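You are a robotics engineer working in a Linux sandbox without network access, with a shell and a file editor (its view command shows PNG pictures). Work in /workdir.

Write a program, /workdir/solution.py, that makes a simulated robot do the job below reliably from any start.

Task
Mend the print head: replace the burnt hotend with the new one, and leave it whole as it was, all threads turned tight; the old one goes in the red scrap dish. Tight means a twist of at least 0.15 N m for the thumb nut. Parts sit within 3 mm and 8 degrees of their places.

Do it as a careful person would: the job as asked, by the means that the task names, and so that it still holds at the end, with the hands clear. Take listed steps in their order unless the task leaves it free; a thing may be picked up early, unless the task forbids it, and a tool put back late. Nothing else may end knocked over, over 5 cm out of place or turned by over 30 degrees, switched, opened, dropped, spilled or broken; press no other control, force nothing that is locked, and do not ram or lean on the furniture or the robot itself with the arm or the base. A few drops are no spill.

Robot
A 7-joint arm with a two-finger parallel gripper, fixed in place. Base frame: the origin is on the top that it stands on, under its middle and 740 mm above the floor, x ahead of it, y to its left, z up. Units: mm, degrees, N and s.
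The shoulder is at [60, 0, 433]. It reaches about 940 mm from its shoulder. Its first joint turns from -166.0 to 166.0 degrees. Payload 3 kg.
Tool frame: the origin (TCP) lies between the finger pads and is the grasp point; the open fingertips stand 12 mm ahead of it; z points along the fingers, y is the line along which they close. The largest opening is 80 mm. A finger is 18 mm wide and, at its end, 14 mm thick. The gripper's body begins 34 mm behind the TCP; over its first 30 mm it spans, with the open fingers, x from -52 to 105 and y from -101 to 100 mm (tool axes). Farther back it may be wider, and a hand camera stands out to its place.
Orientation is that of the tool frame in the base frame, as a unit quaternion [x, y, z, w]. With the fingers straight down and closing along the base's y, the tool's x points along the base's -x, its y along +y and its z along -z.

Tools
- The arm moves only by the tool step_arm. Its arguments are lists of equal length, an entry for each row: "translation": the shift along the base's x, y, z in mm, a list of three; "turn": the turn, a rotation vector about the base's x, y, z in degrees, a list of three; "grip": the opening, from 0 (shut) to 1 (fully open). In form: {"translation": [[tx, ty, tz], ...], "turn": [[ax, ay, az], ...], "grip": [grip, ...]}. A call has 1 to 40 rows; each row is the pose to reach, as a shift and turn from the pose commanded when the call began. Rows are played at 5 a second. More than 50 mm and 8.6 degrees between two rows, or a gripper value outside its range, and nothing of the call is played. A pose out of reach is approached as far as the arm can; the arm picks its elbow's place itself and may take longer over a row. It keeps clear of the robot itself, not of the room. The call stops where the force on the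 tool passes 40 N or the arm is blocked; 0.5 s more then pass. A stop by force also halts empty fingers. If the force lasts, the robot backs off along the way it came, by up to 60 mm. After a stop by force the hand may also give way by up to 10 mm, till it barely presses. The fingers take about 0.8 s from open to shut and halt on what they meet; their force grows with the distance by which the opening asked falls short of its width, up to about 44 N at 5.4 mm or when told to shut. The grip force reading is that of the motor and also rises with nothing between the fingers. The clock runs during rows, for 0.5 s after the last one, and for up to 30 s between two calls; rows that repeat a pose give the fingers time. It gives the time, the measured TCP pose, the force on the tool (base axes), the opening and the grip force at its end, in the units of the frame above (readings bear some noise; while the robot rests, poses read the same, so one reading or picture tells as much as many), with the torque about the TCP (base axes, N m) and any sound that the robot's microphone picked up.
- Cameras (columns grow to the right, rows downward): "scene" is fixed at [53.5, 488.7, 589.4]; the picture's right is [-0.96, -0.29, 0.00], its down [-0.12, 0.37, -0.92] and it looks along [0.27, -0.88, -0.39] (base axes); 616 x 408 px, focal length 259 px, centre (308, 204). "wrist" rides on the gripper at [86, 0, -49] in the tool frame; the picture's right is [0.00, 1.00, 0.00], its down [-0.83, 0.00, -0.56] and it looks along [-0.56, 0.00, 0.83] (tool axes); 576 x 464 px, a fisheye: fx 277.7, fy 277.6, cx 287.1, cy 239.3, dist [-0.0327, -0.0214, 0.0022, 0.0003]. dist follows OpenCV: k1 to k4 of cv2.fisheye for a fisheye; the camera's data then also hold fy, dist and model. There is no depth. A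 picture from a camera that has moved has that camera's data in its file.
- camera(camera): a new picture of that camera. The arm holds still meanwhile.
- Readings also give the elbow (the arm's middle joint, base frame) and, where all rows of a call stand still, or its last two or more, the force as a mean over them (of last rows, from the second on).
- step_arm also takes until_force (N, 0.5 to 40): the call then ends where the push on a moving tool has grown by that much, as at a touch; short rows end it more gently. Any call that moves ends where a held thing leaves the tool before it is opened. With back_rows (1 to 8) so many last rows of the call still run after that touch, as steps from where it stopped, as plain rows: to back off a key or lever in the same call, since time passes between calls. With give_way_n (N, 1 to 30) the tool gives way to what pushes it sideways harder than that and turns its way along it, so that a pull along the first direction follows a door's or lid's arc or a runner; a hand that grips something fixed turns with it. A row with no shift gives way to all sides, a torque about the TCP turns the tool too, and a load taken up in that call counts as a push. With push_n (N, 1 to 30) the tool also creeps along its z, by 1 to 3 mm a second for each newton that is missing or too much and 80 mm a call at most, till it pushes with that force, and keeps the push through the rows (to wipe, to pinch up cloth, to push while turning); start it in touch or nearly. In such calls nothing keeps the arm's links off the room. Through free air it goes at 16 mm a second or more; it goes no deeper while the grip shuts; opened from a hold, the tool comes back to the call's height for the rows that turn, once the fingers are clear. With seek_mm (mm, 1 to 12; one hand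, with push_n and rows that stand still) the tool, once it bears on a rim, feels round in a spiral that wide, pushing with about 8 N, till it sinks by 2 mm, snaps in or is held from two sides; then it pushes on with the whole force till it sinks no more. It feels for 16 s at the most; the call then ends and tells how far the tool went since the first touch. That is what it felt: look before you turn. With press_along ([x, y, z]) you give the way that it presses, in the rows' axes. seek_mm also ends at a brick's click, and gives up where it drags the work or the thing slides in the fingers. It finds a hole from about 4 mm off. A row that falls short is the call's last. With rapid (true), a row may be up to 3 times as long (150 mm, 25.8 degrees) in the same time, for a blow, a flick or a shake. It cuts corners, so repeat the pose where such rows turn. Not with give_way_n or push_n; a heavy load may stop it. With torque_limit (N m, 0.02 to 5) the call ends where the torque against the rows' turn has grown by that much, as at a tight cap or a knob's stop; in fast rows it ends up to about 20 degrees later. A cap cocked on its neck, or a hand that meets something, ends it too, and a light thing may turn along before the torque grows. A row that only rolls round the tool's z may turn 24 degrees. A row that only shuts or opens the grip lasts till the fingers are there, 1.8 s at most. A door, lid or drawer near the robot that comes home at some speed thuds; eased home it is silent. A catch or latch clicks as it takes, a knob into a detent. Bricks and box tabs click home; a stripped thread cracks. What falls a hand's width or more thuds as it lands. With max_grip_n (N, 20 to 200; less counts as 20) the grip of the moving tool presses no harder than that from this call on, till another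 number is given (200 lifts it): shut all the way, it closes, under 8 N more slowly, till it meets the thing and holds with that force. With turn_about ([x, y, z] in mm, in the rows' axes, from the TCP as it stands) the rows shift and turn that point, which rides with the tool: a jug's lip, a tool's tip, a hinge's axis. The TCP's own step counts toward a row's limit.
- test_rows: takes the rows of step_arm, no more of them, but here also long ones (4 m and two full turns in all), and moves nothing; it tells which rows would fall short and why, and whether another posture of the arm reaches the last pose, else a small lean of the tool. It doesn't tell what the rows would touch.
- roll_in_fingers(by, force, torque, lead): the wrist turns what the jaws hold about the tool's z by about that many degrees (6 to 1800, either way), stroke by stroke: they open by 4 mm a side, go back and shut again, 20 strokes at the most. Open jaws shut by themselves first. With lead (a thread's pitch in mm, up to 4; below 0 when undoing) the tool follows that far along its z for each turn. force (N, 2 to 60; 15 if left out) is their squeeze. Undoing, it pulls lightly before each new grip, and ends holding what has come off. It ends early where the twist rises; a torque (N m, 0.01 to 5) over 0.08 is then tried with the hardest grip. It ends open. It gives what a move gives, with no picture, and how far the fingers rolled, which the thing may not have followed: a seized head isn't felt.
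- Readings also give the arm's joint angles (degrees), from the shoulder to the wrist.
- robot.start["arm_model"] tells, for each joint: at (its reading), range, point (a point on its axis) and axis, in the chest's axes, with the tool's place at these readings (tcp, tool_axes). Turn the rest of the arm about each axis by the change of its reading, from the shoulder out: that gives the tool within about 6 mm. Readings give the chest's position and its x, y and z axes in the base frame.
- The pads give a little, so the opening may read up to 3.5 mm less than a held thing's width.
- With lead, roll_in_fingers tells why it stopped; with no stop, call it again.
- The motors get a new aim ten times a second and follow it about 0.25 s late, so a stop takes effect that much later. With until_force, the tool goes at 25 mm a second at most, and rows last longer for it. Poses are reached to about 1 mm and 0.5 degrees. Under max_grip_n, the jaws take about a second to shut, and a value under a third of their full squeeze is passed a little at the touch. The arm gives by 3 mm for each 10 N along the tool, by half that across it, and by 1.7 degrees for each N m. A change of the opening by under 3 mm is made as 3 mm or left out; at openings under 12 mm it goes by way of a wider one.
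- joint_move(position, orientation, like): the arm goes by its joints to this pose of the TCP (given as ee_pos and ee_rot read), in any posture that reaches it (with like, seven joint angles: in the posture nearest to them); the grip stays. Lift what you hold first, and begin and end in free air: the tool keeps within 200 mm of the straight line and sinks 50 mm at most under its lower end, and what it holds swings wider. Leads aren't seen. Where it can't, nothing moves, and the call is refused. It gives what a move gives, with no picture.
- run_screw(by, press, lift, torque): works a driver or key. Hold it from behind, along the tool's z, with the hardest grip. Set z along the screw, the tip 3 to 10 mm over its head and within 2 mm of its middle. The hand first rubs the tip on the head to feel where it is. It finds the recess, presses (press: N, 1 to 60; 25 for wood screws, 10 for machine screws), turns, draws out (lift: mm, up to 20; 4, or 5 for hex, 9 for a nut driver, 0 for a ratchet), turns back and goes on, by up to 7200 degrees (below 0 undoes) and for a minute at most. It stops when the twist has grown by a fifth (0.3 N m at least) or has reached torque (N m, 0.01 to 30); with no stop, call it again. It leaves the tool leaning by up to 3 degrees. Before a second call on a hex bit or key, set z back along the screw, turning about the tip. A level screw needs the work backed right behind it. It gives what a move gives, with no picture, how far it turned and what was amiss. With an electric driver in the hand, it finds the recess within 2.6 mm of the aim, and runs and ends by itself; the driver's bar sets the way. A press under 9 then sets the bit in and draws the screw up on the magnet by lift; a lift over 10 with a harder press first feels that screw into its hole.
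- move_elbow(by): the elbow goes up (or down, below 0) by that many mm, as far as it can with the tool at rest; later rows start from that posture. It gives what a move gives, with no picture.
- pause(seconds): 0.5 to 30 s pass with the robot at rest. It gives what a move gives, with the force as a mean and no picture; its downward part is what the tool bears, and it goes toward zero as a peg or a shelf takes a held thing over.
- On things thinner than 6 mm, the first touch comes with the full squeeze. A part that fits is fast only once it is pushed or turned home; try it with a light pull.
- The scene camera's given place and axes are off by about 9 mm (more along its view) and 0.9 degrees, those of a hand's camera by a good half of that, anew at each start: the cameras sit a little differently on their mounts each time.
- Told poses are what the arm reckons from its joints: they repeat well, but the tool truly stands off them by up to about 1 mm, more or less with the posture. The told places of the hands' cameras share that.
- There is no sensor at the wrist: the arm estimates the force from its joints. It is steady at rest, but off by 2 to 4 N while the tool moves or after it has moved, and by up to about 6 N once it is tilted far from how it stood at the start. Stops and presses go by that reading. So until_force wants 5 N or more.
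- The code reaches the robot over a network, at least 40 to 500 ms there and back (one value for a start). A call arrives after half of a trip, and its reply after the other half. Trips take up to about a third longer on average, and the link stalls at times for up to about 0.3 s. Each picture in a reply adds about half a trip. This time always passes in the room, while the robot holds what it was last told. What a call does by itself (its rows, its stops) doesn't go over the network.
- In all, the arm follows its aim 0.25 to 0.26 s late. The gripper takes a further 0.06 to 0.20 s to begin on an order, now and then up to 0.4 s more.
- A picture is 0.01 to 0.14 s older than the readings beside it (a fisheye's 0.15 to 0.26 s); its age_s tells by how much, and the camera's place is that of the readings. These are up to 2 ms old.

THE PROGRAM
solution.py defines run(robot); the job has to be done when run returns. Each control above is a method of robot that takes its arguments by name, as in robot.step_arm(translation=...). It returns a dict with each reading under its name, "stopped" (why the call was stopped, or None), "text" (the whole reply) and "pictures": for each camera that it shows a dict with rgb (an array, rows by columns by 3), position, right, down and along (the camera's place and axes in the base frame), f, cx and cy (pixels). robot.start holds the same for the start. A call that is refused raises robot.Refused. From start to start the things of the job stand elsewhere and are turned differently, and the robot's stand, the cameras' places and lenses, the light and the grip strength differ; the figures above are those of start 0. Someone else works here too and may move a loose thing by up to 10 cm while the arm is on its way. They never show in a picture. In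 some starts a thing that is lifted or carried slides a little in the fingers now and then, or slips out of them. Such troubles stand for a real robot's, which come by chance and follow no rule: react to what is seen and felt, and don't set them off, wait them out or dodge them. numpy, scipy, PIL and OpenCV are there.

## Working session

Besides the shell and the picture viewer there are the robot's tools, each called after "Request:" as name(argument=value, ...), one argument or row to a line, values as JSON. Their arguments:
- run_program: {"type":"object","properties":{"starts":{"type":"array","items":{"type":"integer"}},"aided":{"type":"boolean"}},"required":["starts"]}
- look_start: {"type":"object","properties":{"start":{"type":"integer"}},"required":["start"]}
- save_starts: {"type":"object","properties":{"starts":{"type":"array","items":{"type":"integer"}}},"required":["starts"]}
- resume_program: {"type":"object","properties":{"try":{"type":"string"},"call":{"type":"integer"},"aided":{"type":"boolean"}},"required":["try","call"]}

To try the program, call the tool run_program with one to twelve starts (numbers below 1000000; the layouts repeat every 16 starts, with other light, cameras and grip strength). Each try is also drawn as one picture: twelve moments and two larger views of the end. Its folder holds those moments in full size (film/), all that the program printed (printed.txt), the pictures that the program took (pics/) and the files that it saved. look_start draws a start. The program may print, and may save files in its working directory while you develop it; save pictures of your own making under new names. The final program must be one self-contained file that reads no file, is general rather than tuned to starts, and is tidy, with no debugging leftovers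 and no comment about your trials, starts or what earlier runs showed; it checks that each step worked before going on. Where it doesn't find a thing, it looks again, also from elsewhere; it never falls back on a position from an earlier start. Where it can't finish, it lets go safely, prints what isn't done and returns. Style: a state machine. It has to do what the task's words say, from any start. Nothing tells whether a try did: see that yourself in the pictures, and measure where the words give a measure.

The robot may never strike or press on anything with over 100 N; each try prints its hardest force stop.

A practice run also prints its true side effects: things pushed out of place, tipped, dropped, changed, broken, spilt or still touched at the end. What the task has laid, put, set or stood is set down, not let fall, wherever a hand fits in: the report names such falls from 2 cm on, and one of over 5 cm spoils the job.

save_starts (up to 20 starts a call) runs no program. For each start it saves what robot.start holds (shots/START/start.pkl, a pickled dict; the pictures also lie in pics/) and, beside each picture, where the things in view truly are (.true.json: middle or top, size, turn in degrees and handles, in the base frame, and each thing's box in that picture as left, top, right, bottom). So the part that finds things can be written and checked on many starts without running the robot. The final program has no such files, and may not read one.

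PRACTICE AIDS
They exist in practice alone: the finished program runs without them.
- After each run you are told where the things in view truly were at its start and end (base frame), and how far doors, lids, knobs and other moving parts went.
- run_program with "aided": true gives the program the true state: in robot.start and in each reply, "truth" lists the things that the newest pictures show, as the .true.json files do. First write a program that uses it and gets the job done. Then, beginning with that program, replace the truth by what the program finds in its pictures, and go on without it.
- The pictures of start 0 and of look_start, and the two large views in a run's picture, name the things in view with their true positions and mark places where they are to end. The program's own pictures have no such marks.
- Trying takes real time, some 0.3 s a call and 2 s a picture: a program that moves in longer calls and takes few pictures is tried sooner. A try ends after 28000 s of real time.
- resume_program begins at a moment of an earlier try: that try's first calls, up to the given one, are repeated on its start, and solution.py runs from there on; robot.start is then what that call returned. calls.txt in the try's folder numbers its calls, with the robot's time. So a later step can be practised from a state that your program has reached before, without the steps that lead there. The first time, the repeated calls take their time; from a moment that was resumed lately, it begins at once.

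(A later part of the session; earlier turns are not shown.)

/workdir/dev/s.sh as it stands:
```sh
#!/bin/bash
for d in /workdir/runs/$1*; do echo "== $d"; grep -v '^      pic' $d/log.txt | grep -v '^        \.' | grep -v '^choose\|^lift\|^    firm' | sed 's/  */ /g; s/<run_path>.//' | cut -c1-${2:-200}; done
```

Request:
run_program(
  starts=[2000,174,175,176,177,178,179,180,181,182,183,184],
  aided=true,
)

```text
start 2000: the program ran to its end; ended at 783 s after 295 calls; force stops 0; side effects: none; picture: runs/051_start2000/film.png
truly, at the start (base frame, mm): new hotend middle [698.0, 244.0, 11.0], turned 87.0 degrees; hotend clamp middle [600.0, 218.0, 67.0], turned 0.0 degrees; thumb nut middle [620.0, 218.0, 78.0], turned 0.0 degrees; fan duct middle [600.0, 189.0, 55.0], turned 0.0 degrees; burnt hotend middle [600.0, 194.0, 50.0], turned 0.0 degrees; red scrap dish inside top [892.0, 181.0, 4.0], turned 27.0 degrees
truly, at the end (base frame, mm): new hotend middle [600.0, 194.0, 50.0], turned 0.0 degrees; hotend clamp middle [600.0, 218.0, 67.0], turned 0.0 degrees; thumb nut middle [620.0, 218.0, 78.0], turned 163.0 degrees; fan duct middle [600.0, 189.0, 55.0], turned 0.0 degrees; burnt hotend middle [871.0, 175.0, 15.0], turned -77.0 degrees; red scrap dish inside top [892.0, 181.0, 4.0], turned 27.0 degrees; red scrap dish middle [892.0, 181.0, 14.0], turned 27.0 degrees; stepper motor middle [980.0, 57.0, 31.0], turned -10.0 degrees; leaflet middle [679.0, 521.0, 133.0], turned -4.0 degrees
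Done: the head is whole with the new hotend, and the burnt one is in the dish.

start 174: the program ran to its end; ended at 927 s after 308 calls; force stops 0; side effects: none; picture: runs/051_start174/film.png
truly, at the start (base frame, mm): new hotend middle [241.0, 370.0, 11.0], turned -80.0 degrees; hotend clamp middle [450.0, 268.0, 67.0], turned 0.0 degrees; thumb nut middle [470.0, 268.0, 78.0], turned 0.0 degrees; fan duct middle [450.0, 239.0, 55.0], turned 0.0 degrees; burnt hotend middle [450.0, 244.0, 50.0], turned 0.0 degrees; red scrap dish inside top [617.0, 251.0, 4.0], turned -17.0 degrees
truly, at the end (base frame, mm): new hotend middle [450.0, 244.0, 50.0], turned 0.0 degrees; hotend clamp middle [450.0, 269.0, 67.0], turned 0.0 degrees; thumb nut middle [470.0, 268.0, 78.0], turned 159.0 degrees; fan duct middle [450.0, 239.0, 55.0], turned 0.0 degrees; burnt hotend middle [616.0, 253.0, 15.0], turned -15.0 degrees; red scrap dish inside top [617.0, 252.0, 4.0], turned -17.0 degrees; red scrap dish middle [617.0, 252.0, 14.0], turned -17.0 degrees; leaflet middle [514.0, 559.0, 133.0], turned 7.0 degrees; stepper motor middle [830.0, 107.0, 31.0], turned -10.0 degrees
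Done: the head is whole with the new hotend, and the burnt one is in the dish.

start 175: the program ran to its end; ended at 892 s after 324 calls; force stops 0; side effects: none; picture: runs/051_start175/film.png
truly, at the start (base frame, mm): new hotend middle [120.0, 507.0, 11.0], turned -162.0 degrees; hotend clamp middle [270.0, 579.0, 67.0], turned 45.0 degrees; thumb nut middle [284.0, 593.0, 78.0], turned 45.0 degrees; fan duct middle [290.0, 558.0, 55.0], turned 45.0 degrees; burnt hotend middle [287.0, 562.0, 50.0], turned 45.0 degrees; red scrap dish inside top [487.0, 704.0, 4.0], turned 27.0 degrees; filament spool middle [-369.0, 383.0, 32.0], turned 45.0 degrees; leaflet middle [71.0, 691.0, 133.0], turned 46.0 degrees
truly, at the end (base frame, mm): new hotend middle [287.0, 562.0, 50.0], turned 45.0 degrees; hotend clamp middle [270.0, 579.0, 67.0], turned 45.0 degrees; thumb nut middle [284.0, 593.0, 78.0], turned 165.0 degrees; fan duct middle [290.0, 558.0, 55.0], turned 45.0 degrees; burnt hotend middle [474.0, 681.0, 15.0], turned 14.0 degrees; red scrap dish inside top [487.0, 704.0, 4.0], turned 27.0 degrees; red scrap dish middle [487.0, 704.0, 14.0], turned 27.0 degrees; leaflet middle [71.0, 691.0, 133.0], turned 46.0 degrees; stepper motor middle [652.0, 734.0, 31.0], turned 35.0 degrees
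new hotend, insert: it has to be taken anew
Done: the head is whole with the new hotend, and the burnt one is in the dish.

start 176: the program ran to its end; ended at 905 s after 297 calls; force stops 0; side effects: none; picture: runs/051_start176/film.png
truly, at the start (base frame, mm): new hotend middle [698.0, 244.0, 11.0], turned 87.0 degrees; hotend clamp middle [600.0, 218.0, 67.0], turned 0.0 degrees; thumb nut middle [620.0, 218.0, 78.0], turned 0.0 degrees; fan duct middle [600.0, 189.0, 55.0], turned 0.0 degrees; burnt hotend middle [600.0, 194.0, 50.0], turned 0.0 degrees; red scrap dish inside top [892.0, 181.0, 4.0], turned 27.0 degrees
truly, at the end (base frame, mm): new hotend middle [600.0, 194.0, 50.0], turned 0.0 degrees; hotend clamp middle [601.0, 218.0, 67.0], turned 0.0 degrees; thumb nut middle [620.0, 218.0, 78.0], turned 164.0 degrees; fan duct middle [600.0, 189.0, 55.0], turned 0.0 degrees; burnt hotend middle [865.0, 172.0, 15.0], turned -75.0 degrees; red scrap dish inside top [892.0, 181.0, 4.0], turned 27.0 degrees; red scrap dish middle [892.0, 181.0, 14.0], turned 27.0 degrees; stepper motor middle [980.0, 57.0, 31.0], turned -10.0 degrees; leaflet middle [679.0, 521.0, 133.0], turned -4.0 degrees
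Done: the head is whole with the new hotend, and the burnt one is in the dish.

start 177: the program ran to its end; ended at 803 s after 293 calls; force stops 0; side effects: none; picture: runs/051_start177/film.png
truly, at the start (base frame, mm): new hotend middle [17.0, 559.0, 11.0], turned -78.0 degrees; hotend clamp middle [164.0, 543.0, 67.0], turned 45.0 degrees; thumb nut middle [178.0, 557.0, 78.0], turned 45.0 degrees; fan duct middle [184.0, 523.0, 55.0], turned 45.0 degrees; burnt hotend middle [181.0, 526.0, 50.0], turned 45.0 degrees; red scrap dish inside top [327.0, 551.0, 4.0], turned 60.0 degrees
truly, at the end (base frame, mm): new hotend middle [180.0, 526.0, 50.0], turned 45.0 degrees; hotend clamp middle [164.0, 544.0, 67.0], turned 45.0 degrees; thumb nut middle [178.0, 557.0, 78.0], turned -155.0 degrees; fan duct middle [184.0, 523.0, 55.0], turned 45.0 degrees; burnt hotend middle [325.0, 551.0, 15.0], turned 30.0 degrees; red scrap dish inside top [328.0, 552.0, 4.0], turned 60.0 degrees; red scrap dish middle [328.0, 552.0, 14.0], turned 60.0 degrees; stepper motor middle [546.0, 698.0, 31.0], turned 35.0 degrees; leaflet middle [29.0, 830.0, 133.0], turned 46.0 degrees
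Done: the head is whole with the new hotend, and the burnt one is in the dish.

start 178: the program ran to its end; ended at 853 s after 287 calls; force stops 0; side effects: none; picture: runs/051_start178/film.png
truly, at the start (base frame, mm): new hotend middle [276.0, 326.0, 11.0], turned 145.0 degrees; hotend clamp middle [550.0, 318.0, 67.0], turned 0.0 degrees; thumb nut middle [570.0, 318.0, 78.0], turned 0.0 degrees; fan duct middle [550.0, 289.0, 55.0], turned 0.0 degrees; burnt hotend middle [550.0, 294.0, 50.0], turned 0.0 degrees; red scrap dish inside top [765.0, 210.0, 4.0], turned 22.0 degrees; leaflet middle [433.0, 548.0, 133.0], turned 11.0 degrees
truly, at the end (base frame, mm): new hotend middle [550.0, 294.0, 50.0], turned 0.0 degrees; hotend clamp middle [550.0, 317.0, 67.0], turned 0.0 degrees; thumb nut middle [570.0, 318.0, 78.0], turned 111.0 degrees; fan duct middle [550.0, 289.0, 55.0], turned 0.0 degrees; burnt hotend middle [762.0, 210.0, 15.0], turned -15.0 degrees; red scrap dish inside top [765.0, 210.0, 4.0], turned 22.0 degrees; red scrap dish middle [765.0, 210.0, 14.0], turned 22.0 degrees; leaflet middle [433.0, 548.0, 133.0], turned 11.0 degrees; stepper motor middle [930.0, 157.0, 31.0], turned -10.0 degrees
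Done: the head is whole with the new hotend, and the burnt one is in the dish.

start 179: the program ran to its end; ended at 889 s after 323 calls; force stops 0; side effects: none; picture: runs/051_start179/film.png
truly, at the start (base frame, mm): new hotend middle [117.0, 521.0, 11.0], turned -141.0 degrees; hotend clamp middle [164.0, 614.0, 67.0], turned 45.0 degrees; thumb nut middle [178.0, 628.0, 78.0], turned 45.0 degrees; fan duct middle [185.0, 593.0, 55.0], turned 45.0 degrees; burnt hotend middle [181.0, 597.0, 50.0], turned 45.0 degrees; red scrap dish inside top [331.0, 782.0, 4.0], turned 11.0 degrees; leaflet middle [-28.0, 755.0, 133.0], turned 46.0 degrees
truly, at the end (base frame, mm): new hotend middle [181.0, 597.0, 50.0], turned 45.0 degrees; hotend clamp middle [164.0, 615.0, 67.0], turned 45.0 degrees; thumb nut middle [178.0, 628.0, 78.0], turned -154.0 degrees; fan duct middle [185.0, 593.0, 55.0], turned 45.0 degrees; burnt hotend middle [332.0, 767.0, 15.0], turned -1.0 degrees; red scrap dish inside top [331.0, 782.0, 4.0], turned 11.0 degrees; red scrap dish middle [331.0, 782.0, 14.0], turned 11.0 degrees; leaflet middle [-28.0, 755.0, 133.0], turned 46.0 degrees; stepper motor middle [547.0, 769.0, 31.0], turned 35.0 degrees
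new hotend, insert: it has to be taken anew
Done: the head is whole with the new hotend, and the burnt one is in the dish.

start 180: the program ran to its end; ended at 867 s after 333 calls; force stops 0; side effects: none; picture: runs/051_start180/film.png
truly, at the start (base frame, mm): new hotend middle [167.0, 705.0, 11.0], turned -66.0 degrees; hotend clamp middle [199.0, 649.0, 67.0], turned 45.0 degrees; thumb nut middle [214.0, 663.0, 78.0], turned 45.0 degrees; fan duct middle [220.0, 629.0, 55.0], turned 45.0 degrees; burnt hotend middle [216.0, 632.0, 50.0], turned 45.0 degrees; red scrap dish inside top [349.0, 731.0, 4.0], turned 56.0 degrees; red scrap dish middle [349.0, 731.0, 14.0], turned 56.0 degrees
truly, at the end (base frame, mm): new hotend middle [217.0, 632.0, 50.0], turned 45.0 degrees; hotend clamp middle [199.0, 650.0, 67.0], turned 45.0 degrees; thumb nut middle [214.0, 663.0, 78.0], turned 159.0 degrees; fan duct middle [220.0, 629.0, 55.0], turned 45.0 degrees; burnt hotend middle [339.0, 718.0, 15.0], turned 30.0 degrees; red scrap dish inside top [349.0, 731.0, 4.0], turned 56.0 degrees; red scrap dish middle [349.0, 731.0, 14.0], turned 56.0 degrees; leaflet middle [-38.0, 758.0, 133.0], turned 40.0 degrees; stepper motor middle [582.0, 804.0, 31.0], turned 35.0 degrees
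new hotend, insert: it has to be taken anew
Done: the head is whole with the new hotend, and the burnt one is in the dish.

start 181: the program ran to its end; ended at 75 s after 45 calls; force stops 0; side effects: none; picture: runs/051_start181/film.png
truly, at the start (base frame, mm): new hotend middle [27.0, 523.0, 11.0], turned -135.0 degrees; hotend clamp middle [164.0, 614.0, 67.0], turned 45.0 degrees; thumb nut middle [178.0, 628.0, 78.0], turned 45.0 degrees; fan duct middle [185.0, 593.0, 55.0], turned 45.0 degrees; burnt hotend middle [181.0, 597.0, 50.0], turned 45.0 degrees; red scrap dish inside top [324.0, 768.0, 4.0], turned 60.0 degrees; leaflet middle [0.0, 805.0, 133.0], turned 58.0 degrees
truly, at the end (base frame, mm): new hotend middle [27.0, 523.0, 11.0], turned -135.0 degrees; hotend clamp middle [164.0, 614.0, 67.0], turned 45.0 degrees; thumb nut middle [178.0, 628.0, 78.0], turned 45.0 degrees; fan duct middle [185.0, 593.0, 55.0], turned 45.0 degrees; burnt hotend middle [181.0, 597.0, 50.0], turned 45.0 degrees; red scrap dish inside top [324.0, 768.0, 4.0], turned 60.0 degrees
print head, find_head: the pictures are black
print head, find_head: the pictures are black
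print head, find_head: the pictures are black
Not done: the burnt hotend is on its seat.
Not done: the new hotend is on the table.

start 182: the program ran to its end; ended at 814 s after 313 calls; force stops 0; side effects: none; picture: runs/051_start182/film.png
truly, at the start (base frame, mm): new hotend middle [78.0, 475.0, 11.0], turned -159.0 degrees; hotend clamp middle [128.0, 578.0, 67.0], turned 45.0 degrees; thumb nut middle [143.0, 593.0, 78.0], turned 45.0 degrees; fan duct middle [149.0, 558.0, 55.0], turned 45.0 degrees; burnt hotend middle [145.0, 562.0, 50.0], turned 45.0 degrees; red scrap dish inside top [256.0, 643.0, 4.0], turned 62.0 degrees
truly, at the end (base frame, mm): new hotend middle [145.0, 562.0, 50.0], turned 45.0 degrees; hotend clamp middle [128.0, 579.0, 67.0], turned 45.0 degrees; thumb nut middle [143.0, 593.0, 78.0], turned 26.0 degrees; fan duct middle [149.0, 558.0, 55.0], turned 45.0 degrees; burnt hotend middle [255.0, 642.0, 15.0], turned 30.0 degrees; red scrap dish inside top [256.0, 643.0, 4.0], turned 62.0 degrees; red scrap dish middle [256.0, 643.0, 14.0], turned 62.0 degrees; leaflet middle [-15.0, 742.0, 133.0], turned 50.0 degrees; stepper motor middle [511.0, 733.0, 31.0], turned 35.0 degrees
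new hotend, insert: it has to be taken anew
Done: the head is whole with the new hotend, and the burnt one is in the dish.

start 183: the program ran to its end; ended at 1240 s after 623 calls; force stops 0; side effects: none; picture: runs/051_start183/film.png
truly, at the start (base frame, mm): new hotend middle [219.0, 470.0, 11.0], turned 16.0 degrees; hotend clamp middle [93.0, 543.0, 67.0], turned 45.0 degrees; thumb nut middle [107.0, 557.0, 78.0], turned 45.0 degrees; fan duct middle [114.0, 523.0, 55.0], turned 45.0 degrees; burnt hotend middle [110.0, 526.0, 50.0], turned 45.0 degrees; red scrap dish inside top [261.0, 672.0, 4.0], turned 76.0 degrees; filament spool middle [-545.0, 347.0, 32.0], turned 45.0 degrees; leaflet middle [-33.0, 805.0, 133.0], turned 51.0 degrees
truly, at the end (base frame, mm): new hotend middle [110.0, 526.0, 50.0], turned 45.0 degrees; hotend clamp middle [93.0, 543.0, 67.0], turned 45.0 degrees; thumb nut middle [107.0, 557.0, 78.0], turned 150.0 degrees; fan duct middle [263.0, 518.0, 15.0], turned 31.0 degrees; burnt hotend middle [259.0, 671.0, 15.0], turned 30.0 degrees; red scrap dish inside top [261.0, 673.0, 4.0], turned 76.0 degrees; red scrap dish middle [261.0, 673.0, 14.0], turned 76.0 degrees; stepper motor middle [476.0, 698.0, 31.0], turned 35.0 degrees
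fan duct, lift: it has slipped out of the fingers
fan duct, insert: it has to be taken anew
fan duct, insert: it has to be taken anew
fan duct, insert: it has to be taken anew
fan duct, insert: it has to be taken anew
fan duct, insert: it has to be taken anew
fan duct, insert: it has to be taken anew
fan duct, insert: it has to be taken anew
fan duct, insert: it has to be taken anew
fan duct, insert: it has to be taken anew
fan duct, insert: it has to be taken anew
fan duct, insert: it has to be taken anew
Not done: the fan duct is on the table.

start 184: the program ran to its end; ended at 804 s after 296 calls; force stops 0; side effects: none; picture: runs/051_start184/film.png
truly, at the start (base frame, mm): new hotend middle [485.0, 101.0, 11.0], turned -13.0 degrees; hotend clamp middle [600.0, 218.0, 67.0], turned 0.0 degrees; thumb nut middle [620.0, 218.0, 78.0], turned 0.0 degrees; fan duct middle [600.0, 189.0, 55.0], turned 0.0 degrees; burnt hotend middle [600.0, 194.0, 50.0], turned 0.0 degrees; red scrap dish inside top [826.0, 132.0, 4.0], turned 27.0 degrees
truly, at the end (base frame, mm): new hotend middle [600.0, 194.0, 50.0], turned 0.0 degrees; hotend clamp middle [600.0, 219.0, 67.0], turned 0.0 degrees; thumb nut middle [620.0, 218.0, 78.0], turned 165.0 degrees; fan duct middle [600.0, 189.0, 55.0], turned 0.0 degrees; burnt hotend middle [822.0, 131.0, 15.0], turned -30.0 degrees; red scrap dish inside top [826.0, 132.0, 4.0], turned 27.0 degrees; red scrap dish middle [826.0, 132.0, 14.0], turned 27.0 degrees; leaflet middle [512.0, 406.0, 133.0], turned -6.0 degrees; stepper motor middle [980.0, 57.0, 31.0], turned -10.0 degrees
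Done: the head is whole with the new hotend, and the burnt one is in the dish.
```

```bash
cd /workdir/dev; ./s.sh 051_start183 200 | grep -v 'reviewed\|0.0 0.0 UNSURE' | sed -n '1,400p' | cut -c1-200 | awk '/fan duct/ || /Trouble/ || /held/ || /gripped/ || /down/ || /drop/' | head -120
```

```text
take_off fan duct call 27 t 41.1
 seat fan duct [ 0.28 -0.14 -0.88 -0. -0.05 0.08] 0.63 0.72 
 gripped fan duct [ 0.06 -0.24 -0. -0.04 0.11 -0.03] 40.8 [ 0.5 -1.2 0.9]
park fan duct call 35 t 57.3
 held fan duct [ 0.2 0.09 -0.44 0.07 -0.01 -0.25] vs usual [ 0.2 0.09 -0.44 0.07 -0.01 -0.25] 0.58 0.81 
 down [ -49.32 -200.03 -0.45 0.01 -0.17 -15.15]
 gripped thumb nut [ 0.15 -0.01 8.6 0.39 -0.03 175.2 ] 22.9 [-0.7 -0.6 -0.5]
 held thumb nut [ 0.05 0.76 -0.47 -0.18 -0.01 10.26] vs usual [ 0.05 0.76 -5.97 -0.18 -0.01 10.26] 0.65 0.92 
 sight fan duct [ -49.88 -199.43 -0.2 0.01 -0.01 -15.4 ] 0.71 0.81 
 down [ 100.12 -199.17 -1.98 -0.24 0.21 10.23]
 gripped clamp [-0.45 -0.03 0. -0.25 -0.02 0.03] 15.3 [-0.7 -0.1 0.9]
 held clamp [ 0.44 -0.65 -0.67 -0.01 0.02 -0.5 ] vs usual [ 0.44 -0.65 -0.67 -0.01 0.02 -0.5 ] 0.74 0.96 
 down [ 201.31 -160.24 -0.88 -0.01 0.02 14.66]
 gripped burnt hotend [ 0.21 0.25 0.2 -0.04 0.11 -0.18] 20.5 [-0.3 -1.5 1.4]
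 held burnt hotend [ 0.15 0.57 0.08 -0.05 0. 0.25] vs usual [ 0.15 0.57 0.08 -0.05 0. 0.25] 0.52 0.87 
 down [208.42 -2.13 4.17 0.06 0.05 -14.85]
 sight fan duct [ -48.99 -199.32 -0.24 -0.01 0. -14.41] 0.71 0.81 
 gripped new hotend [-0. 0. 0. -0. -0. -0.] 20.5 [ 0.3 -1.1 0.6]
 held new hotend [ 0.3 0.33 -0.57 -0.06 0.04 0.06] vs usual [-0.12 0.22 -0.27 0.19 0.08 -0.16] 0.65 0.69 
 gripped clamp [ 0.05 -0.09 0.1 0. 0. 0.51] 15.3 [0.5 0.4 1.1]
 held clamp [ 0.42 -0.14 -0.5 0.01 -0.02 -0.51] vs usual [ 0.48 -0.57 -0.67 0.11 -0.08 -0.31] 0.67 0.96 
 sight fan duct [ -48.47 -199.8 -0.01 0. 0. -13.33] 0.9 0.82 
 sight fan duct [ -49.37 -199.95 -0.04 0. -0. -13.93] 0.74 0.83 
 gripped thumb nut [ 0.06 -0.08 0.1 -0. 0. 0. ] 22.9 [0.8 0.1 2.4]
 held thumb nut [ 0.24 0.24 -0.03 0.32 0. 0.02] vs usual [ 0.14 -0.06 -0.17 0.48 -0.01 -0.12] 0.62 0.92 
pick_up fan duct call 238 t 754.4
 sight fan duct [ -49.66 -198.92 -0.22 0.01 0. -14.92] 0.58 0.73 
 sight fan duct [ -49.46 -199.65 -0.25 0.01 0. -14.81] 0.75 0.73 
 gripped fan duct [-0.79 0.23 0.2 -0. 0. 0.26] 41.1 [0.6 0.2 1.5]
TROUBLE Trouble: it has slipped out of the fingers
recover fan duct call 250 t 778.2
 dropped at [ -50.05 -199.72 39.99 0.05 -0.1 -14.55]
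locate fan duct call 252 t 781.2
 sight fan duct [ -70.9 -283.96 41.68 69.67 165.96 -0. ] 0.55 0.9 | askew [ -70.94 -284. 41.4 69.13 164.94 -0.91] 0.56 0.91 
pick_up fan duct call 258 t 788.2
 sight fan duct [ -70.65 -284.2 41.92 -165.82 70.01 -0.01] 0.76 0.95 
 sight fan duct [ -71.06 -284.45 41.85 -165.95 69.72 0. ] 0.47 0.95 
 gripped fan duct [ 0. 0. 0. -0. 0. 0.] 41.1 [2. 0.9 1.4]
insert fan duct call 269 t 816.9
TROUBLE Trouble: it has to be taken anew
recover fan duct call 269 t 816.9
park fan duct call 271 t 819.9
 held fan duct [ 0.6 0.18 -0.48 -0.01 -0.05 -0.08] vs usual [ 0.31 -16.21 40.94 -137.77 -0.27 -0.12] 0.55 0.33 UNSURE
 down [ 90.8 -136.54 31.59 -113.63 30.24 -19.02]
pick_up fan duct call 278 t 835.1
 sight fan duct [ 82.48 -151.04 15.06 29.66 110.34 110.35] 0.58 0.86 
 sight fan duct [ 82.58 -151.08 15.02 29.65 110.35 110.36] 0.54 0.87 
 gripped fan duct [ 0.03 0. 0.1 0. -0. -0. ] 41.1 [ 1.7 0. -0.5]
insert fan duct call 290 t 858.1
TROUBLE Trouble: it has to be taken anew
recover fan duct call 290 t 858.1
park fan duct call 292 t 860.9
 held fan duct [-0.11 0.38 0.64 0.01 0.17 -0.07] vs usual [ 0.2 -15.09 12.58 -61.96 -0.11 -0.23] 0.53 0.49 
 down [ 95.31 -129.14 7.15 -33.15 8.74 -29.32]
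pick_up fan duct call 299 t 876.0
 sight fan duct [ 92.58 -133.92 15.09 29.47 110.48 110.49] 0.68 0.86 
 sight fan duct [ 91.56 -133.93 15.07 -87.76 23.46 -23.45] 0.54 0.88 
 gripped fan duct [ 0.12 -0.1 0.07 0. -0. 0. ] 41.1 [ 1.1 -0.1 0.9]
insert fan duct call 311 t 898.9
TROUBLE Trouble: it has to be taken anew
recover fan duct call 311 t 898.9
park fan duct call 313 t 901.7
 held fan duct [ 0.06 0.42 0.95 -0.18 0.1 0.02] vs usual [ 0.12 -19. 9.61 -62.13 0.09 -0.15] 0.62 0.5 
 down [ 97.42 -130.6 7.26 -33.69 4.63 -14.82]
pick_up fan duct call 320 t 916.8
 sight fan duct [ 102.38 -132.05 14.96 9.76 122.53 122.55] 0.62 0.87 
 sight fan duct [ 102.23 -132. 15.03 10.2 122.3 122.32] 0.52 0.88 
 gripped fan duct [ 0.06 -0.1 0.08 -0. -0. -0. ] 41.1 [ 0.8 -1.2 0.1]
insert fan duct call 332 t 939.4
TROUBLE Trouble: it has to be taken anew
recover fan duct call 332 t 939.4
park fan duct call 334 t 942.4
 held fan duct [-0.35 0.28 0.61 -0.02 0.14 -0.09] vs usual [ 0.01 -19.4 13.04 -62.02 -0.07 -0.03] 0.58 0.48 
 down [ 97.61 -130.84 7.16 -33.93 4.39 -14.43]
pick_up fan duct call 341 t 957.3
 sight fan duct [ 95.07 -136.07 14.98 14.95 119.7 119.71] 0.61 0.88 
 sight fan duct [ 94.49 -135.94 14.98 15.65 119.3 119.31] 0.54 0.89 
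 gripped fan duct [-0.04 -0.1 0.14 0. 0. -0. ] 41.1 [ 2.3 -1.4 0.3]
insert fan duct call 354 t 980.3
TROUBLE Trouble: it has to be taken anew
recover fan duct call 354 t 980.3
park fan duct call 356 t 983.1
 held fan duct [ 0.25 0.17 0.41 -0.11 0.07 -0.12] vs usual [ 0.03 -19.52 13.18 -61.91 0.12 0.06] 0.57 0.48 
 down [ 97.86 -130.98 7.4 -33.66 4.19 -14.38]
pick_up fan duct call 363 t 998.1
 sight fan duct [ 97.38 -137.17 15.03 13.92 120.28 120.3 ] 0.65 0.87 
 sight fan duct [ 97.33 -137. 14.95 14.18 120.13 120.14] 0.52 0.88 
 gripped fan duct [ 0.09 0.1 -0.05 -0. -0. 0. ] 41.1 [ 1.5 -1.8 0.6]
insert fan duct call 375 t 1020.4
TROUBLE Trouble: it has to be taken anew
recover fan duct call 375 t 1020.4
park fan duct call 377 t 1023.2
 held fan duct [ 0.07 -0.22 0.82 -0.08 -0.06 -0.14] vs usual [ 0.05 -19.47 13.03 -61.84 -0.04 -0.15] 0.56 0.48 
 down [ 96.86 -130.3 7.51 -33.7 4.51 -14.9 ]
pick_up fan duct call 384 t 1038.1
 sight fan duct [ 93.57 -135.17 14.93 15.87 119.17 119.19] 0.62 0.88 
 sight fan duct [ 93.73 -135.17 15.08 15.83 119.2 119.21] 0.55 0.86 
 gripped fan duct [-0.12 0.08 0.05 -0.04 0.03 0.52] 41.1 [ 0.5 -0.2 -1.5]
insert fan duct call 396 t 1059.9
TROUBLE Trouble: it has to be taken anew
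recover fan duct call 396 t 1059.9
park fan duct call 398 t 1062.7
 held fan duct [ 0.39 0.12 1.44 -0.25 0.21 -0.4 ] vs usual [ 0.07 -18.62 13.78 -62.46 -0.24 -0.19] 0.56 0.48 
 down [ 97.28 -130.08 7.93 -34.14 4.3 -14.61]
pick_up fan duct call 405 t 1077.2
 sight fan duct [ 96.32 -133.81 15.01 14.13 120.16 120.17] 0.63 0.88 
 sight fan duct [ 96.11 -133.98 15.04 -89.52 10.86 -10.86] 0.51 0.88 
 gripped fan duct [ 0.29 -0.11 -0.02 -0.02 -0.19 0.31] 41.1 [-0.8 -1.3 0.3]
insert fan duct call 417 t 1099.1
TROUBLE Trouble: it has to be taken anew
recover fan duct call 417 t 1099.1
park fan duct call 419 t 1101.9
 held fan duct [ 0.11 0.19 0.56 -0.17 -0.01 -0.29] vs usual [ 0.19 -19.6 12.77 -62.09 -0.09 -0.1 ] 0.55 0.48 
 down [ 97.25 -131.1 7.64 -34.06 4.26 -14.58]
pick_up fan duct call 426 t 1116.5
 sight fan duct [ 95.9 -135.48 14.93 16.77 118.65 118.66] 0.63 0.89 
 sight fan duct [ 95.48 -135.41 14.99 -89.32 12.92 -12.92] 0.55 0.89 
 gripped fan duct [-0. -0.1 0. 0. 0. 0. ] 41.1 [ 0.9 -1. 1.8]
insert fan duct call 439 t 1139.8
TROUBLE Trouble: it has to be taken anew
```

View /workdir/runs/051_start183/film.png

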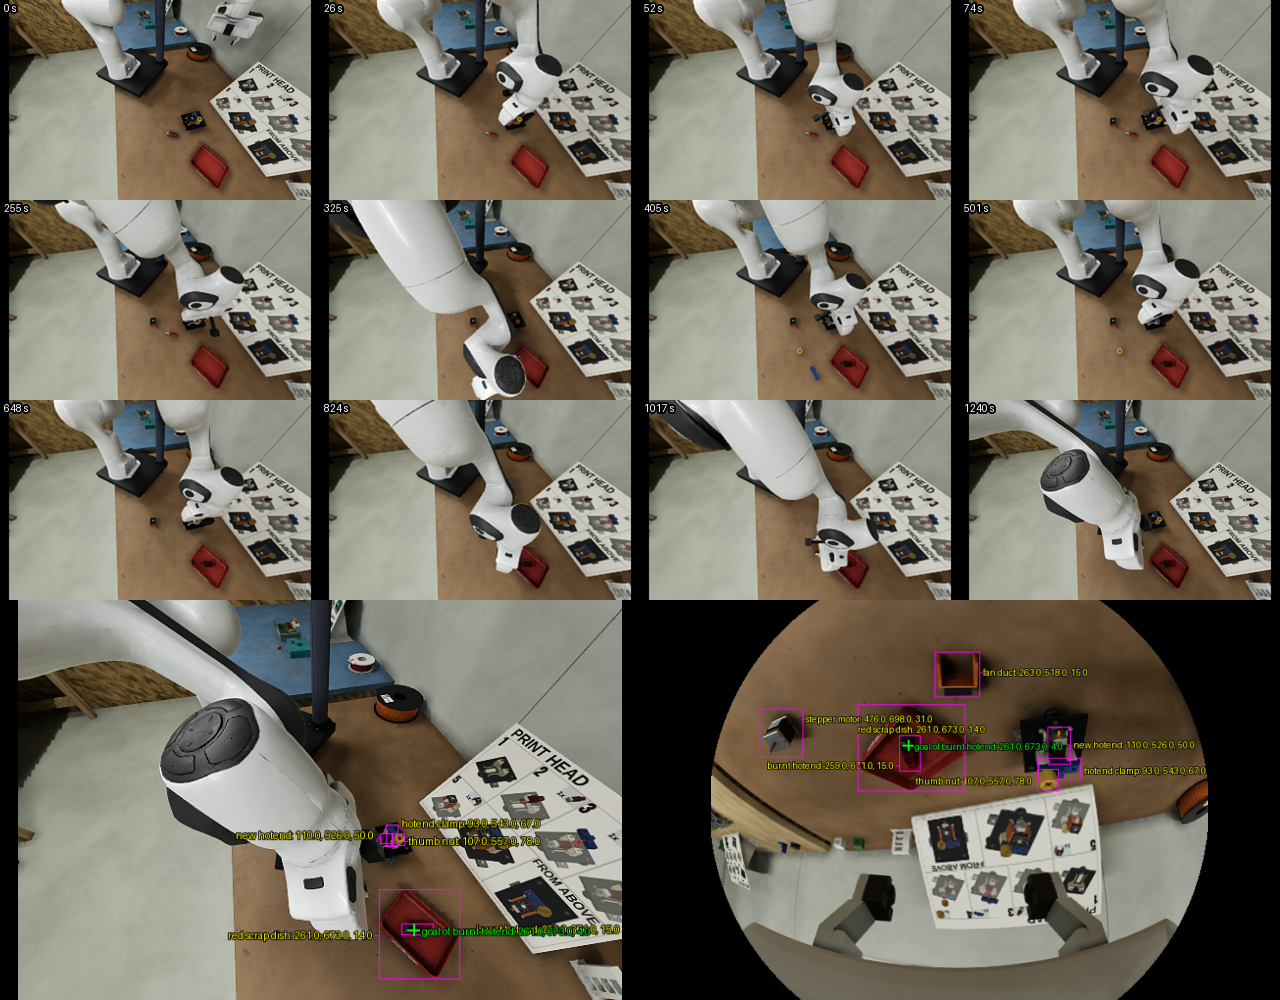

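View /workdir/runs/051_start181/film.png

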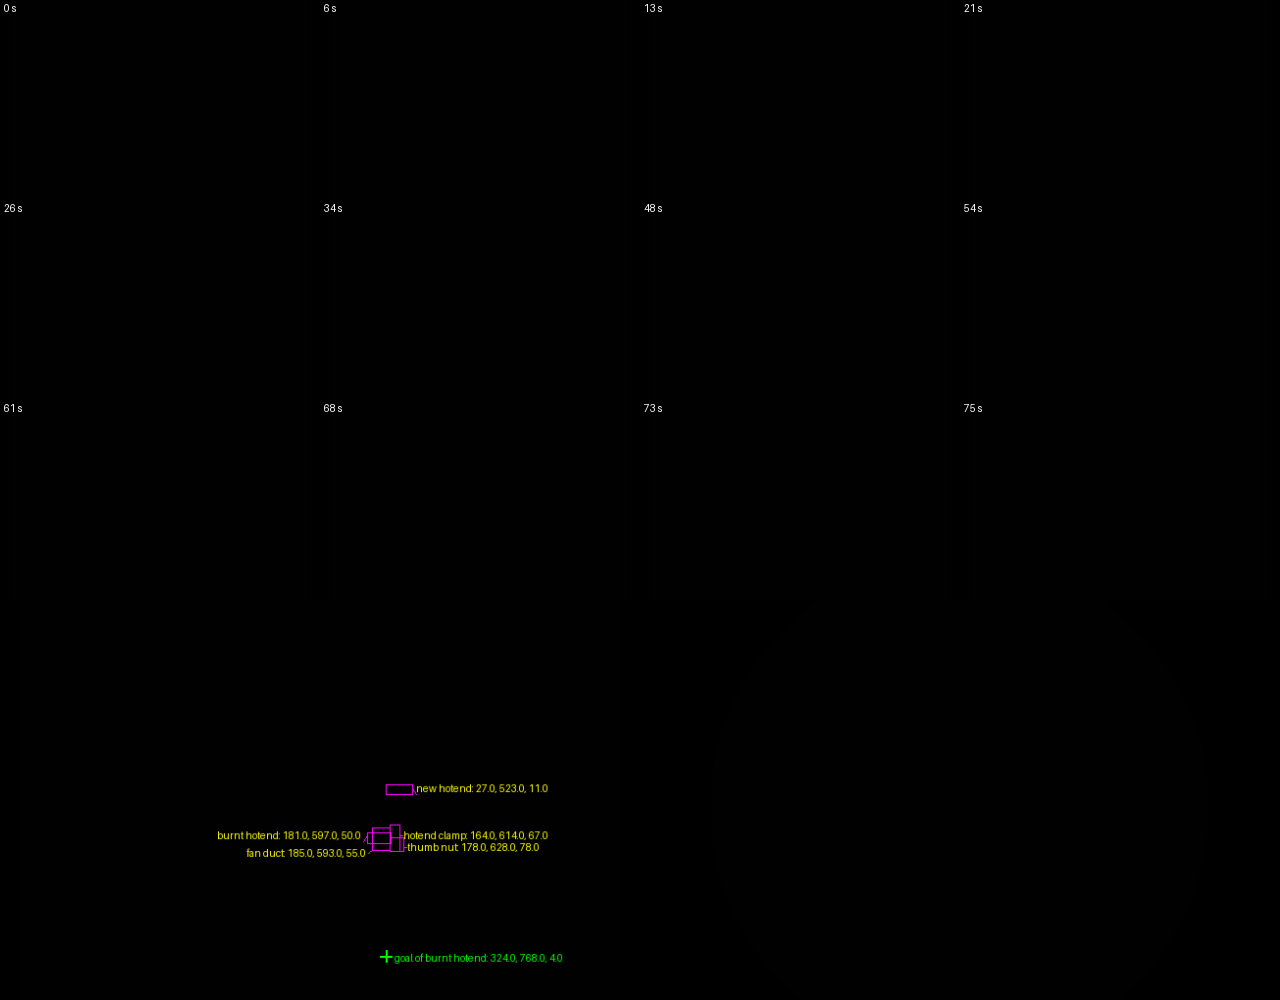

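```bash
cd /workdir/dev; sed -n 308,392p p1_shapes.py; cat p3_arm.py
```

```text
@dataclass(frozen=True, eq=False)
class Kind:
    """What is known beforehand about a kind of thing; all is given in its own frame."""

    model: Model
    colour: str
    rests: tuple = ((0, 0, 0),)     # the turns from upright in which it lies still
    symmetry: int = 2               # how often it looks the same in a turn about its z
    seat: np.ndarray = None         # its place on the carriage
    grip: np.ndarray = None         # the tool's usual place on it
    pinches: tuple = ()             # (point, direction, width) where jaws fit, the usual first
    lookalikes: tuple = ()          # changes of pose that a fit may mistake for none

    @property
    def width(self):
        return self.pinches[0][2]

    @property
    def round(self):
        """Whether its turn about its own z is of no account."""
        return self.symmetry > 2

    def twin_nearest(self, frame, reference):
        """Of the poses that look like the frame, the one most like the reference."""
        twins = [frame @ pose(yaw=360 * i / self.symmetry) for i in range(self.symmetry)]
        return min(twins, key=lambda twin: gap_between(twin, reference)[1])

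    def misfit(self, frame, reference):
        """The distance and the angle between two poses, as far as they matter."""
        distance, angle = gap_between(self.twin_nearest(frame, reference), reference)
        return distance, lean(inverse(reference) @ frame) if self.round else angle

    def lying(self, x, y, yaw, rest=(0, 0, 0)):
        """Its pose at rest on the table, with its middle over a given point."""
        frame = pose(yaw=yaw) @ pose(turn=rest)
        middle = carry(frame, self.model.middle)
        return shifted(frame, (x - middle[0], y - middle[1], -lowest(self.model, frame)))

    def ups(self):
        """The directions in it that point up when it lies still."""
        return np.array([carry(pose(yaw=360 * i / self.symmetry), pose(turn=rest)[2, :3])
                         for i in range(self.symmetry) for rest in self.rests])

    def up_at_rest(self, frame):
        return self.ups[np.argmax(self.ups @ frame[2, :3])]

    def settled(self, frame):
        """The nearest pose at rest on the table."""
        tilt = tilt_onto(frame[:3, :3] @ self.up_at_rest(frame), Z_AXIS)
        rest = turn_between(np.eye(4), pose(turn=tilt) @ frame)
        return self.lying(*carry(frame, self.model.middle)[:2], 0, rest)

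    def awkwardness(self, frame):
        """For setting it down in a pose: the lean that it will end with, and half its toppling."""
        up = self.up_at_rest(frame)
        return angle_between(up, Z_AXIS) + angle_between(up, frame[2, :3]) / 2


HOTEND_KIND = Kind(
    HOTEND, "red", ((0, 0, 0), (0, 90, 0), (0, 180, 0), (0, -90, 0)), 1,
    pose(0, 0, 39), hand_down(0, 3, 16, 90),
    (((0, 3, 11), X_AXIS, 22), ((0, -7, 11), X_AXIS, 22),
     *[((0, 1, 11), carry(pose(yaw=yaw), Y_AXIS), 66) for yaw in (0, -6, 6)],
     *[((0, 0, 11), (x, 0, z), 22) for x, z in ring(12)[1:6]]),
    tuple(pose(y=fins * FIN_PITCH) for fins in (-1, -0.45, 0.45, 1)))
BURNT_KIND = replace(HOTEND_KIND, rests=((0, 0, 0),))   # it may lie in the dish any side up
CLAMP_KIND = Kind(
    CLAMP, "blue", ((0, 0, 0), (90, 0, 0), (0, 165, 0), (0, 180, 0)), 2,
    pose(0, 24, 58), hand_down(0, 0, 17, 0),
    (((0, 0, 9), Y_AXIS, 16), ((0, 0, 6), X_AXIS, 56), ((0, 0, 8.5), Z_AXIS, 17)),
    (pose(z=10.2, turn=(180, 0, 0)),))
NUT_KIND = Kind(
    NUT, "yellow", ((0, 0, 0), (88.7, -17.7, 17.7), (180, 0, 0)), 8,
    pose(20, 24, 68), hand_down(0, 0, 18.5, 90),
    (*[((0, 0, 11), (x, y, 0), 24) for x, y in ring(24)[:3]], ((0, 0, 10), Z_AXIS, 20)),
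    (*[pose(yaw=yaw) for yaw in (-15, -5, 5, 15)], pose(z=NUT_ENDS[1], turn=(180, 0, 0))))
DUCT_KIND = Kind(
    DUCT, "orange", ((0, 0, 0), (90, 0, 0), (0, 90, 0), (180, 0, 0)), 2,
    pose(0, -5, 34), hand_down(0, 0, 26, 90),
    (((0, 0, 23), X_AXIS, 41), ((0, 0, 32), Y_AXIS, 30)))
DISH_KIND = Kind(DISH, "red")


# ---------------------------------------------------------------- the arm

class Trouble(Exception):
    """A step has not worked."""


class Lost(Trouble):
    """A thing has been looked for everywhere in vain."""


class Arm:
    """The robot's controls in terms of tool poses."""

    SPAN = 80.0                 # the largest opening
    REACH = 707.0               # from the shoulder to the wrist, with a little to spare
    HAND, WRIST = 207.0, 88.0   # the wrist lies this far behind the TCP, and this far aside

    def __init__(self, robot):
        self.robot = robot
        model = robot.start["arm_model"]
        self.shoulder = np.add(robot.start["chest position"], model["point"][1])
        self.roll_middle = np.mean(model["range"][-1])
        self.roll_play = np.ptp(model["range"][-1]) / 2
        self.mount = np.eye(4)
        self.held_width = None
        self._read(robot.start)
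        self.aim = self.tool
        self.lens = carry(inverse(self.tool), robot.start["pictures"]["wrist"]["position"])
        self.grip = min(1.0, self.width / self.SPAN)

    def _read(self, reply):
        turn = Rotation.from_quat(reply["ee_rot"]).as_rotvec(degrees=True)
        self.tool = pose(*reply["ee_pos"], turn=turn)
        self.width = reply["width"]
        self.force = np.array(reply["ft_force"])  # dev
        self.joints, self.elbow = reply["joint angles"], reply["elbow"]
        self.stopped = reply["stopped"] or ""
        LOG.call(self, reply)  # dev
        if self.held_width and self.width < self.held_width - 12:
            self.held_width, self.aim = None, self.tool
            raise Trouble("it has slipped out of the fingers")

    def look(self):
        picture = self.robot.camera(camera="wrist")["pictures"]["wrist"]
        LOG.picture(self, picture)  # dev
        return View(picture, self.tool, self.width, self.mount)

    # -------- what the arm can do

    def bearing_of(self, tool):
        return bearing(tool[:3, 3] - self.shoulder)

    def roll_for(self, tool):
        """How far the last joint has to stand from its middle in a pose."""
        return wrapped(self.bearing_of(tool) - tilt_and_yaw(tool)[1] - self.roll_middle)

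    def strain(self, tool):
        """How awkward a pose is: 0 at best, about 1 at the last joint's end, inf out of reach."""
        back = tool[:3, 3] - self.HAND * tool[:3, 2] - self.shoulder
        along = back @ tool[:3, 2]
        aside = np.linalg.norm(back - along * tool[:3, 2]) - self.WRIST
        roll = abs(self.roll_for(tool))
        if np.hypot(along, aside) > self.REACH or aside < 130 or roll > self.roll_play - 12:
            return np.inf
        return (roll / self.roll_play) ** 2

    def with_roll(self, tool, roll):
        """The pose turned about the vertical till the last joint is that far from its middle."""
        return nudged(tool, np.array([0, 0, 0, 0, 0, self.roll_for(tool) - roll]), tool[:3, 3])

    def path(self, start, goal, step=40.0, unwind=False):
        """Poses on a straight line; with unwind, they turn the way that the last joint allows."""
        (tilt, yaw), (goal_tilt, goal_yaw) = tilt_and_yaw(start), tilt_and_yaw(goal)
        shift, turn = goal[:3, 3] - start[:3, 3], 0
        if unwind:
            turn = (wrapped(self.bearing_of(goal) - self.bearing_of(start))
                    + self.joints[-1] - self.roll_middle - self.roll_for(goal))
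        turn += wrapped(goal_yaw - yaw - turn)
        count = int(max(np.linalg.norm(shift) / step,
                        (abs(turn) + 1.5 * np.linalg.norm(goal_tilt - tilt)) / 8)) + 1
        return [pose(*(start[:3, 3] + part * shift), turn=tilt + part * (goal_tilt - tilt))
                @ hand_down(0, 0, 0, yaw + part * turn) for part in np.arange(1, count + 1) / count]

    def _rows(self, poses):
        return {"translation": [(row - self.aim)[:3, 3].tolist() for row in poses],
                "turn": [turn_between(self.aim, row).tolist() for row in poses],
                "grip": [self.grip] * len(poses)}

    def reaches(self, poses):
        """Whether the arm can travel to the first of some poses, and on through the others."""
        rows = self._rows(self.path(self.aim, poses[0], unwind=True)[2::3] + poses)
        return "short by" not in self.robot.test_rows(**rows)["text"]

    # -------- moving

    def play(self, poses, **options):
        """Go through the poses; tells whether the last was reached without a stop."""
        for first in range(0, len(poses), 20):
            batch = poses[first:first + 20]
            rows, self.aim = self._rows(batch), batch[-1]
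            self._read(self.robot.step_arm(**rows, **options))
            if self.stopped:
                self.aim = self.tool
                return False
        return True

    def move(self, goal, step=40.0, **options):
        """Go straight to a pose and come to rest."""
        self._follow(self.path(self.aim, goal, step), **options)

    def route(self, start, goal):
        return self.path(start, goal, 20 if self.held_width else 40, unwind=True)

    def travel(self, route, **options):
        """Follow poses through free air, where the arm's place shows what it is aiming at."""
        self._follow(route, **options)
        step = np.concatenate([(self.tool - self.aim)[:3, 3], turn_between(self.aim, self.tool)])
        self.aim = nudged(self.aim, 0.3 * step, self.aim[:3, 3])

    def _follow(self, path, **options):
        if not self.play(path + path[-1:], **options):
            raise Trouble(f"the arm was held up ({self.stopped})")
        self._check_arrival()

    def _check_arrival(self):
        if max(gap_between(self.tool, self.aim)) > 13:
            self.aim = self.tool
            raise Trouble("the arm has fallen short")

    def untwist(self, goal):
        """Go to a pose by the joints, so that the elbow ends up high.

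        If the arm is hooked round the robot's mast, it swings toward its elbow till a way is free.
        """
        side = np.sign(wrapped(bearing(self.elbow - self.shoulder) - self.bearing_of(self.tool)))
        order = {"position": goal[:3, 3].tolist(),
                 "orientation": Rotation.from_matrix(goal[:3, :3]).as_quat().tolist(),
                 "like": [self.bearing_of(goal), -30, 0, 150, 0, 60, 0]}
        for _ in range(5):
            with contextlib.suppress(self.robot.Refused):
                self._read(self.robot.joint_move(**order))
                self.aim = goal
                self._check_arrival()
                return
            out = (self.aim[:3, 3] - self.shoulder) * (1, 1, 0)
            inward = np.clip(1 - 450 / np.linalg.norm(out), 0, 0.08) * out
            swing = np.array([0, 0, 25, 0, 0, 24 * side])
            self.move(nudged(shifted(self.aim, -inward), swing, self.shoulder))
        raise Trouble("the arm does not come free of the mast")

    def touches(self, goal, force, step):
        """Feel straight toward a pose; tells whether a push of that force ended the move."""
        arrived = self.play(self.path(self.aim, goal, step) + [goal], until_force=force)
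        self._check_arrival()
        return not arrived

    def settle(self, goal):
        """Go to a nearby pose, and make up for what friction in the joints leaves over."""
        self.move(goal, step=5, until_force=12)
        for _ in range(3):
            shift, turn = (goal - self.tool)[:3, 3], turn_between(self.tool, goal)
            if (np.abs(shift) < (0.3, 0.3, 0.6)).all() and (np.abs(turn) < 0.4).all():
                break
            step = np.concatenate([0.6 * shift, 0.5 * turn])
            self.move(nudged(self.aim, step, self.aim[:3, 3]), until_force=12)

    def resists_pull(self, height):
        """Aim that much higher than the tool stands; tells whether the held thing stays put."""
        before = self.tool[2, 3]
        self.move(raised(self.aim, before + height - self.aim[2, 3]), step=1.5)
        LOG.note("pull", self.tool[2, 3] - before, self.force)  # dev
        return self.tool[2, 3] - before < 0.35 * height

    # -------- the fingers

    def open(self, width=SPAN):
        self.held_width = None
        self.grip = min(1.0, width / self.SPAN)
        self.play([self.aim] * 2)

    def shut(self, width):
        """Grip a thing of about that width."""
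        self.grip = 0.0
        self.play([self.aim] * 5, max_grip_n=200)
        if not width - 4 < self.width < width + 2.5:
            raise Trouble(f"the fingers have shut to {self.width} mm instead of {width} mm")
        self.held_width = self.width

    def roll(self, by, lead, torque):
        """Turn a nut stroke by stroke; gives the reason why the turning ended."""
        self.held_width = None
        reply = self.robot.roll_in_fingers(by=by, force=50, lead=lead, torque=torque)
        self._read(reply)
        self.aim, self.grip = self.tool, min(1.0, self.width / self.SPAN)
        return self.stopped
```

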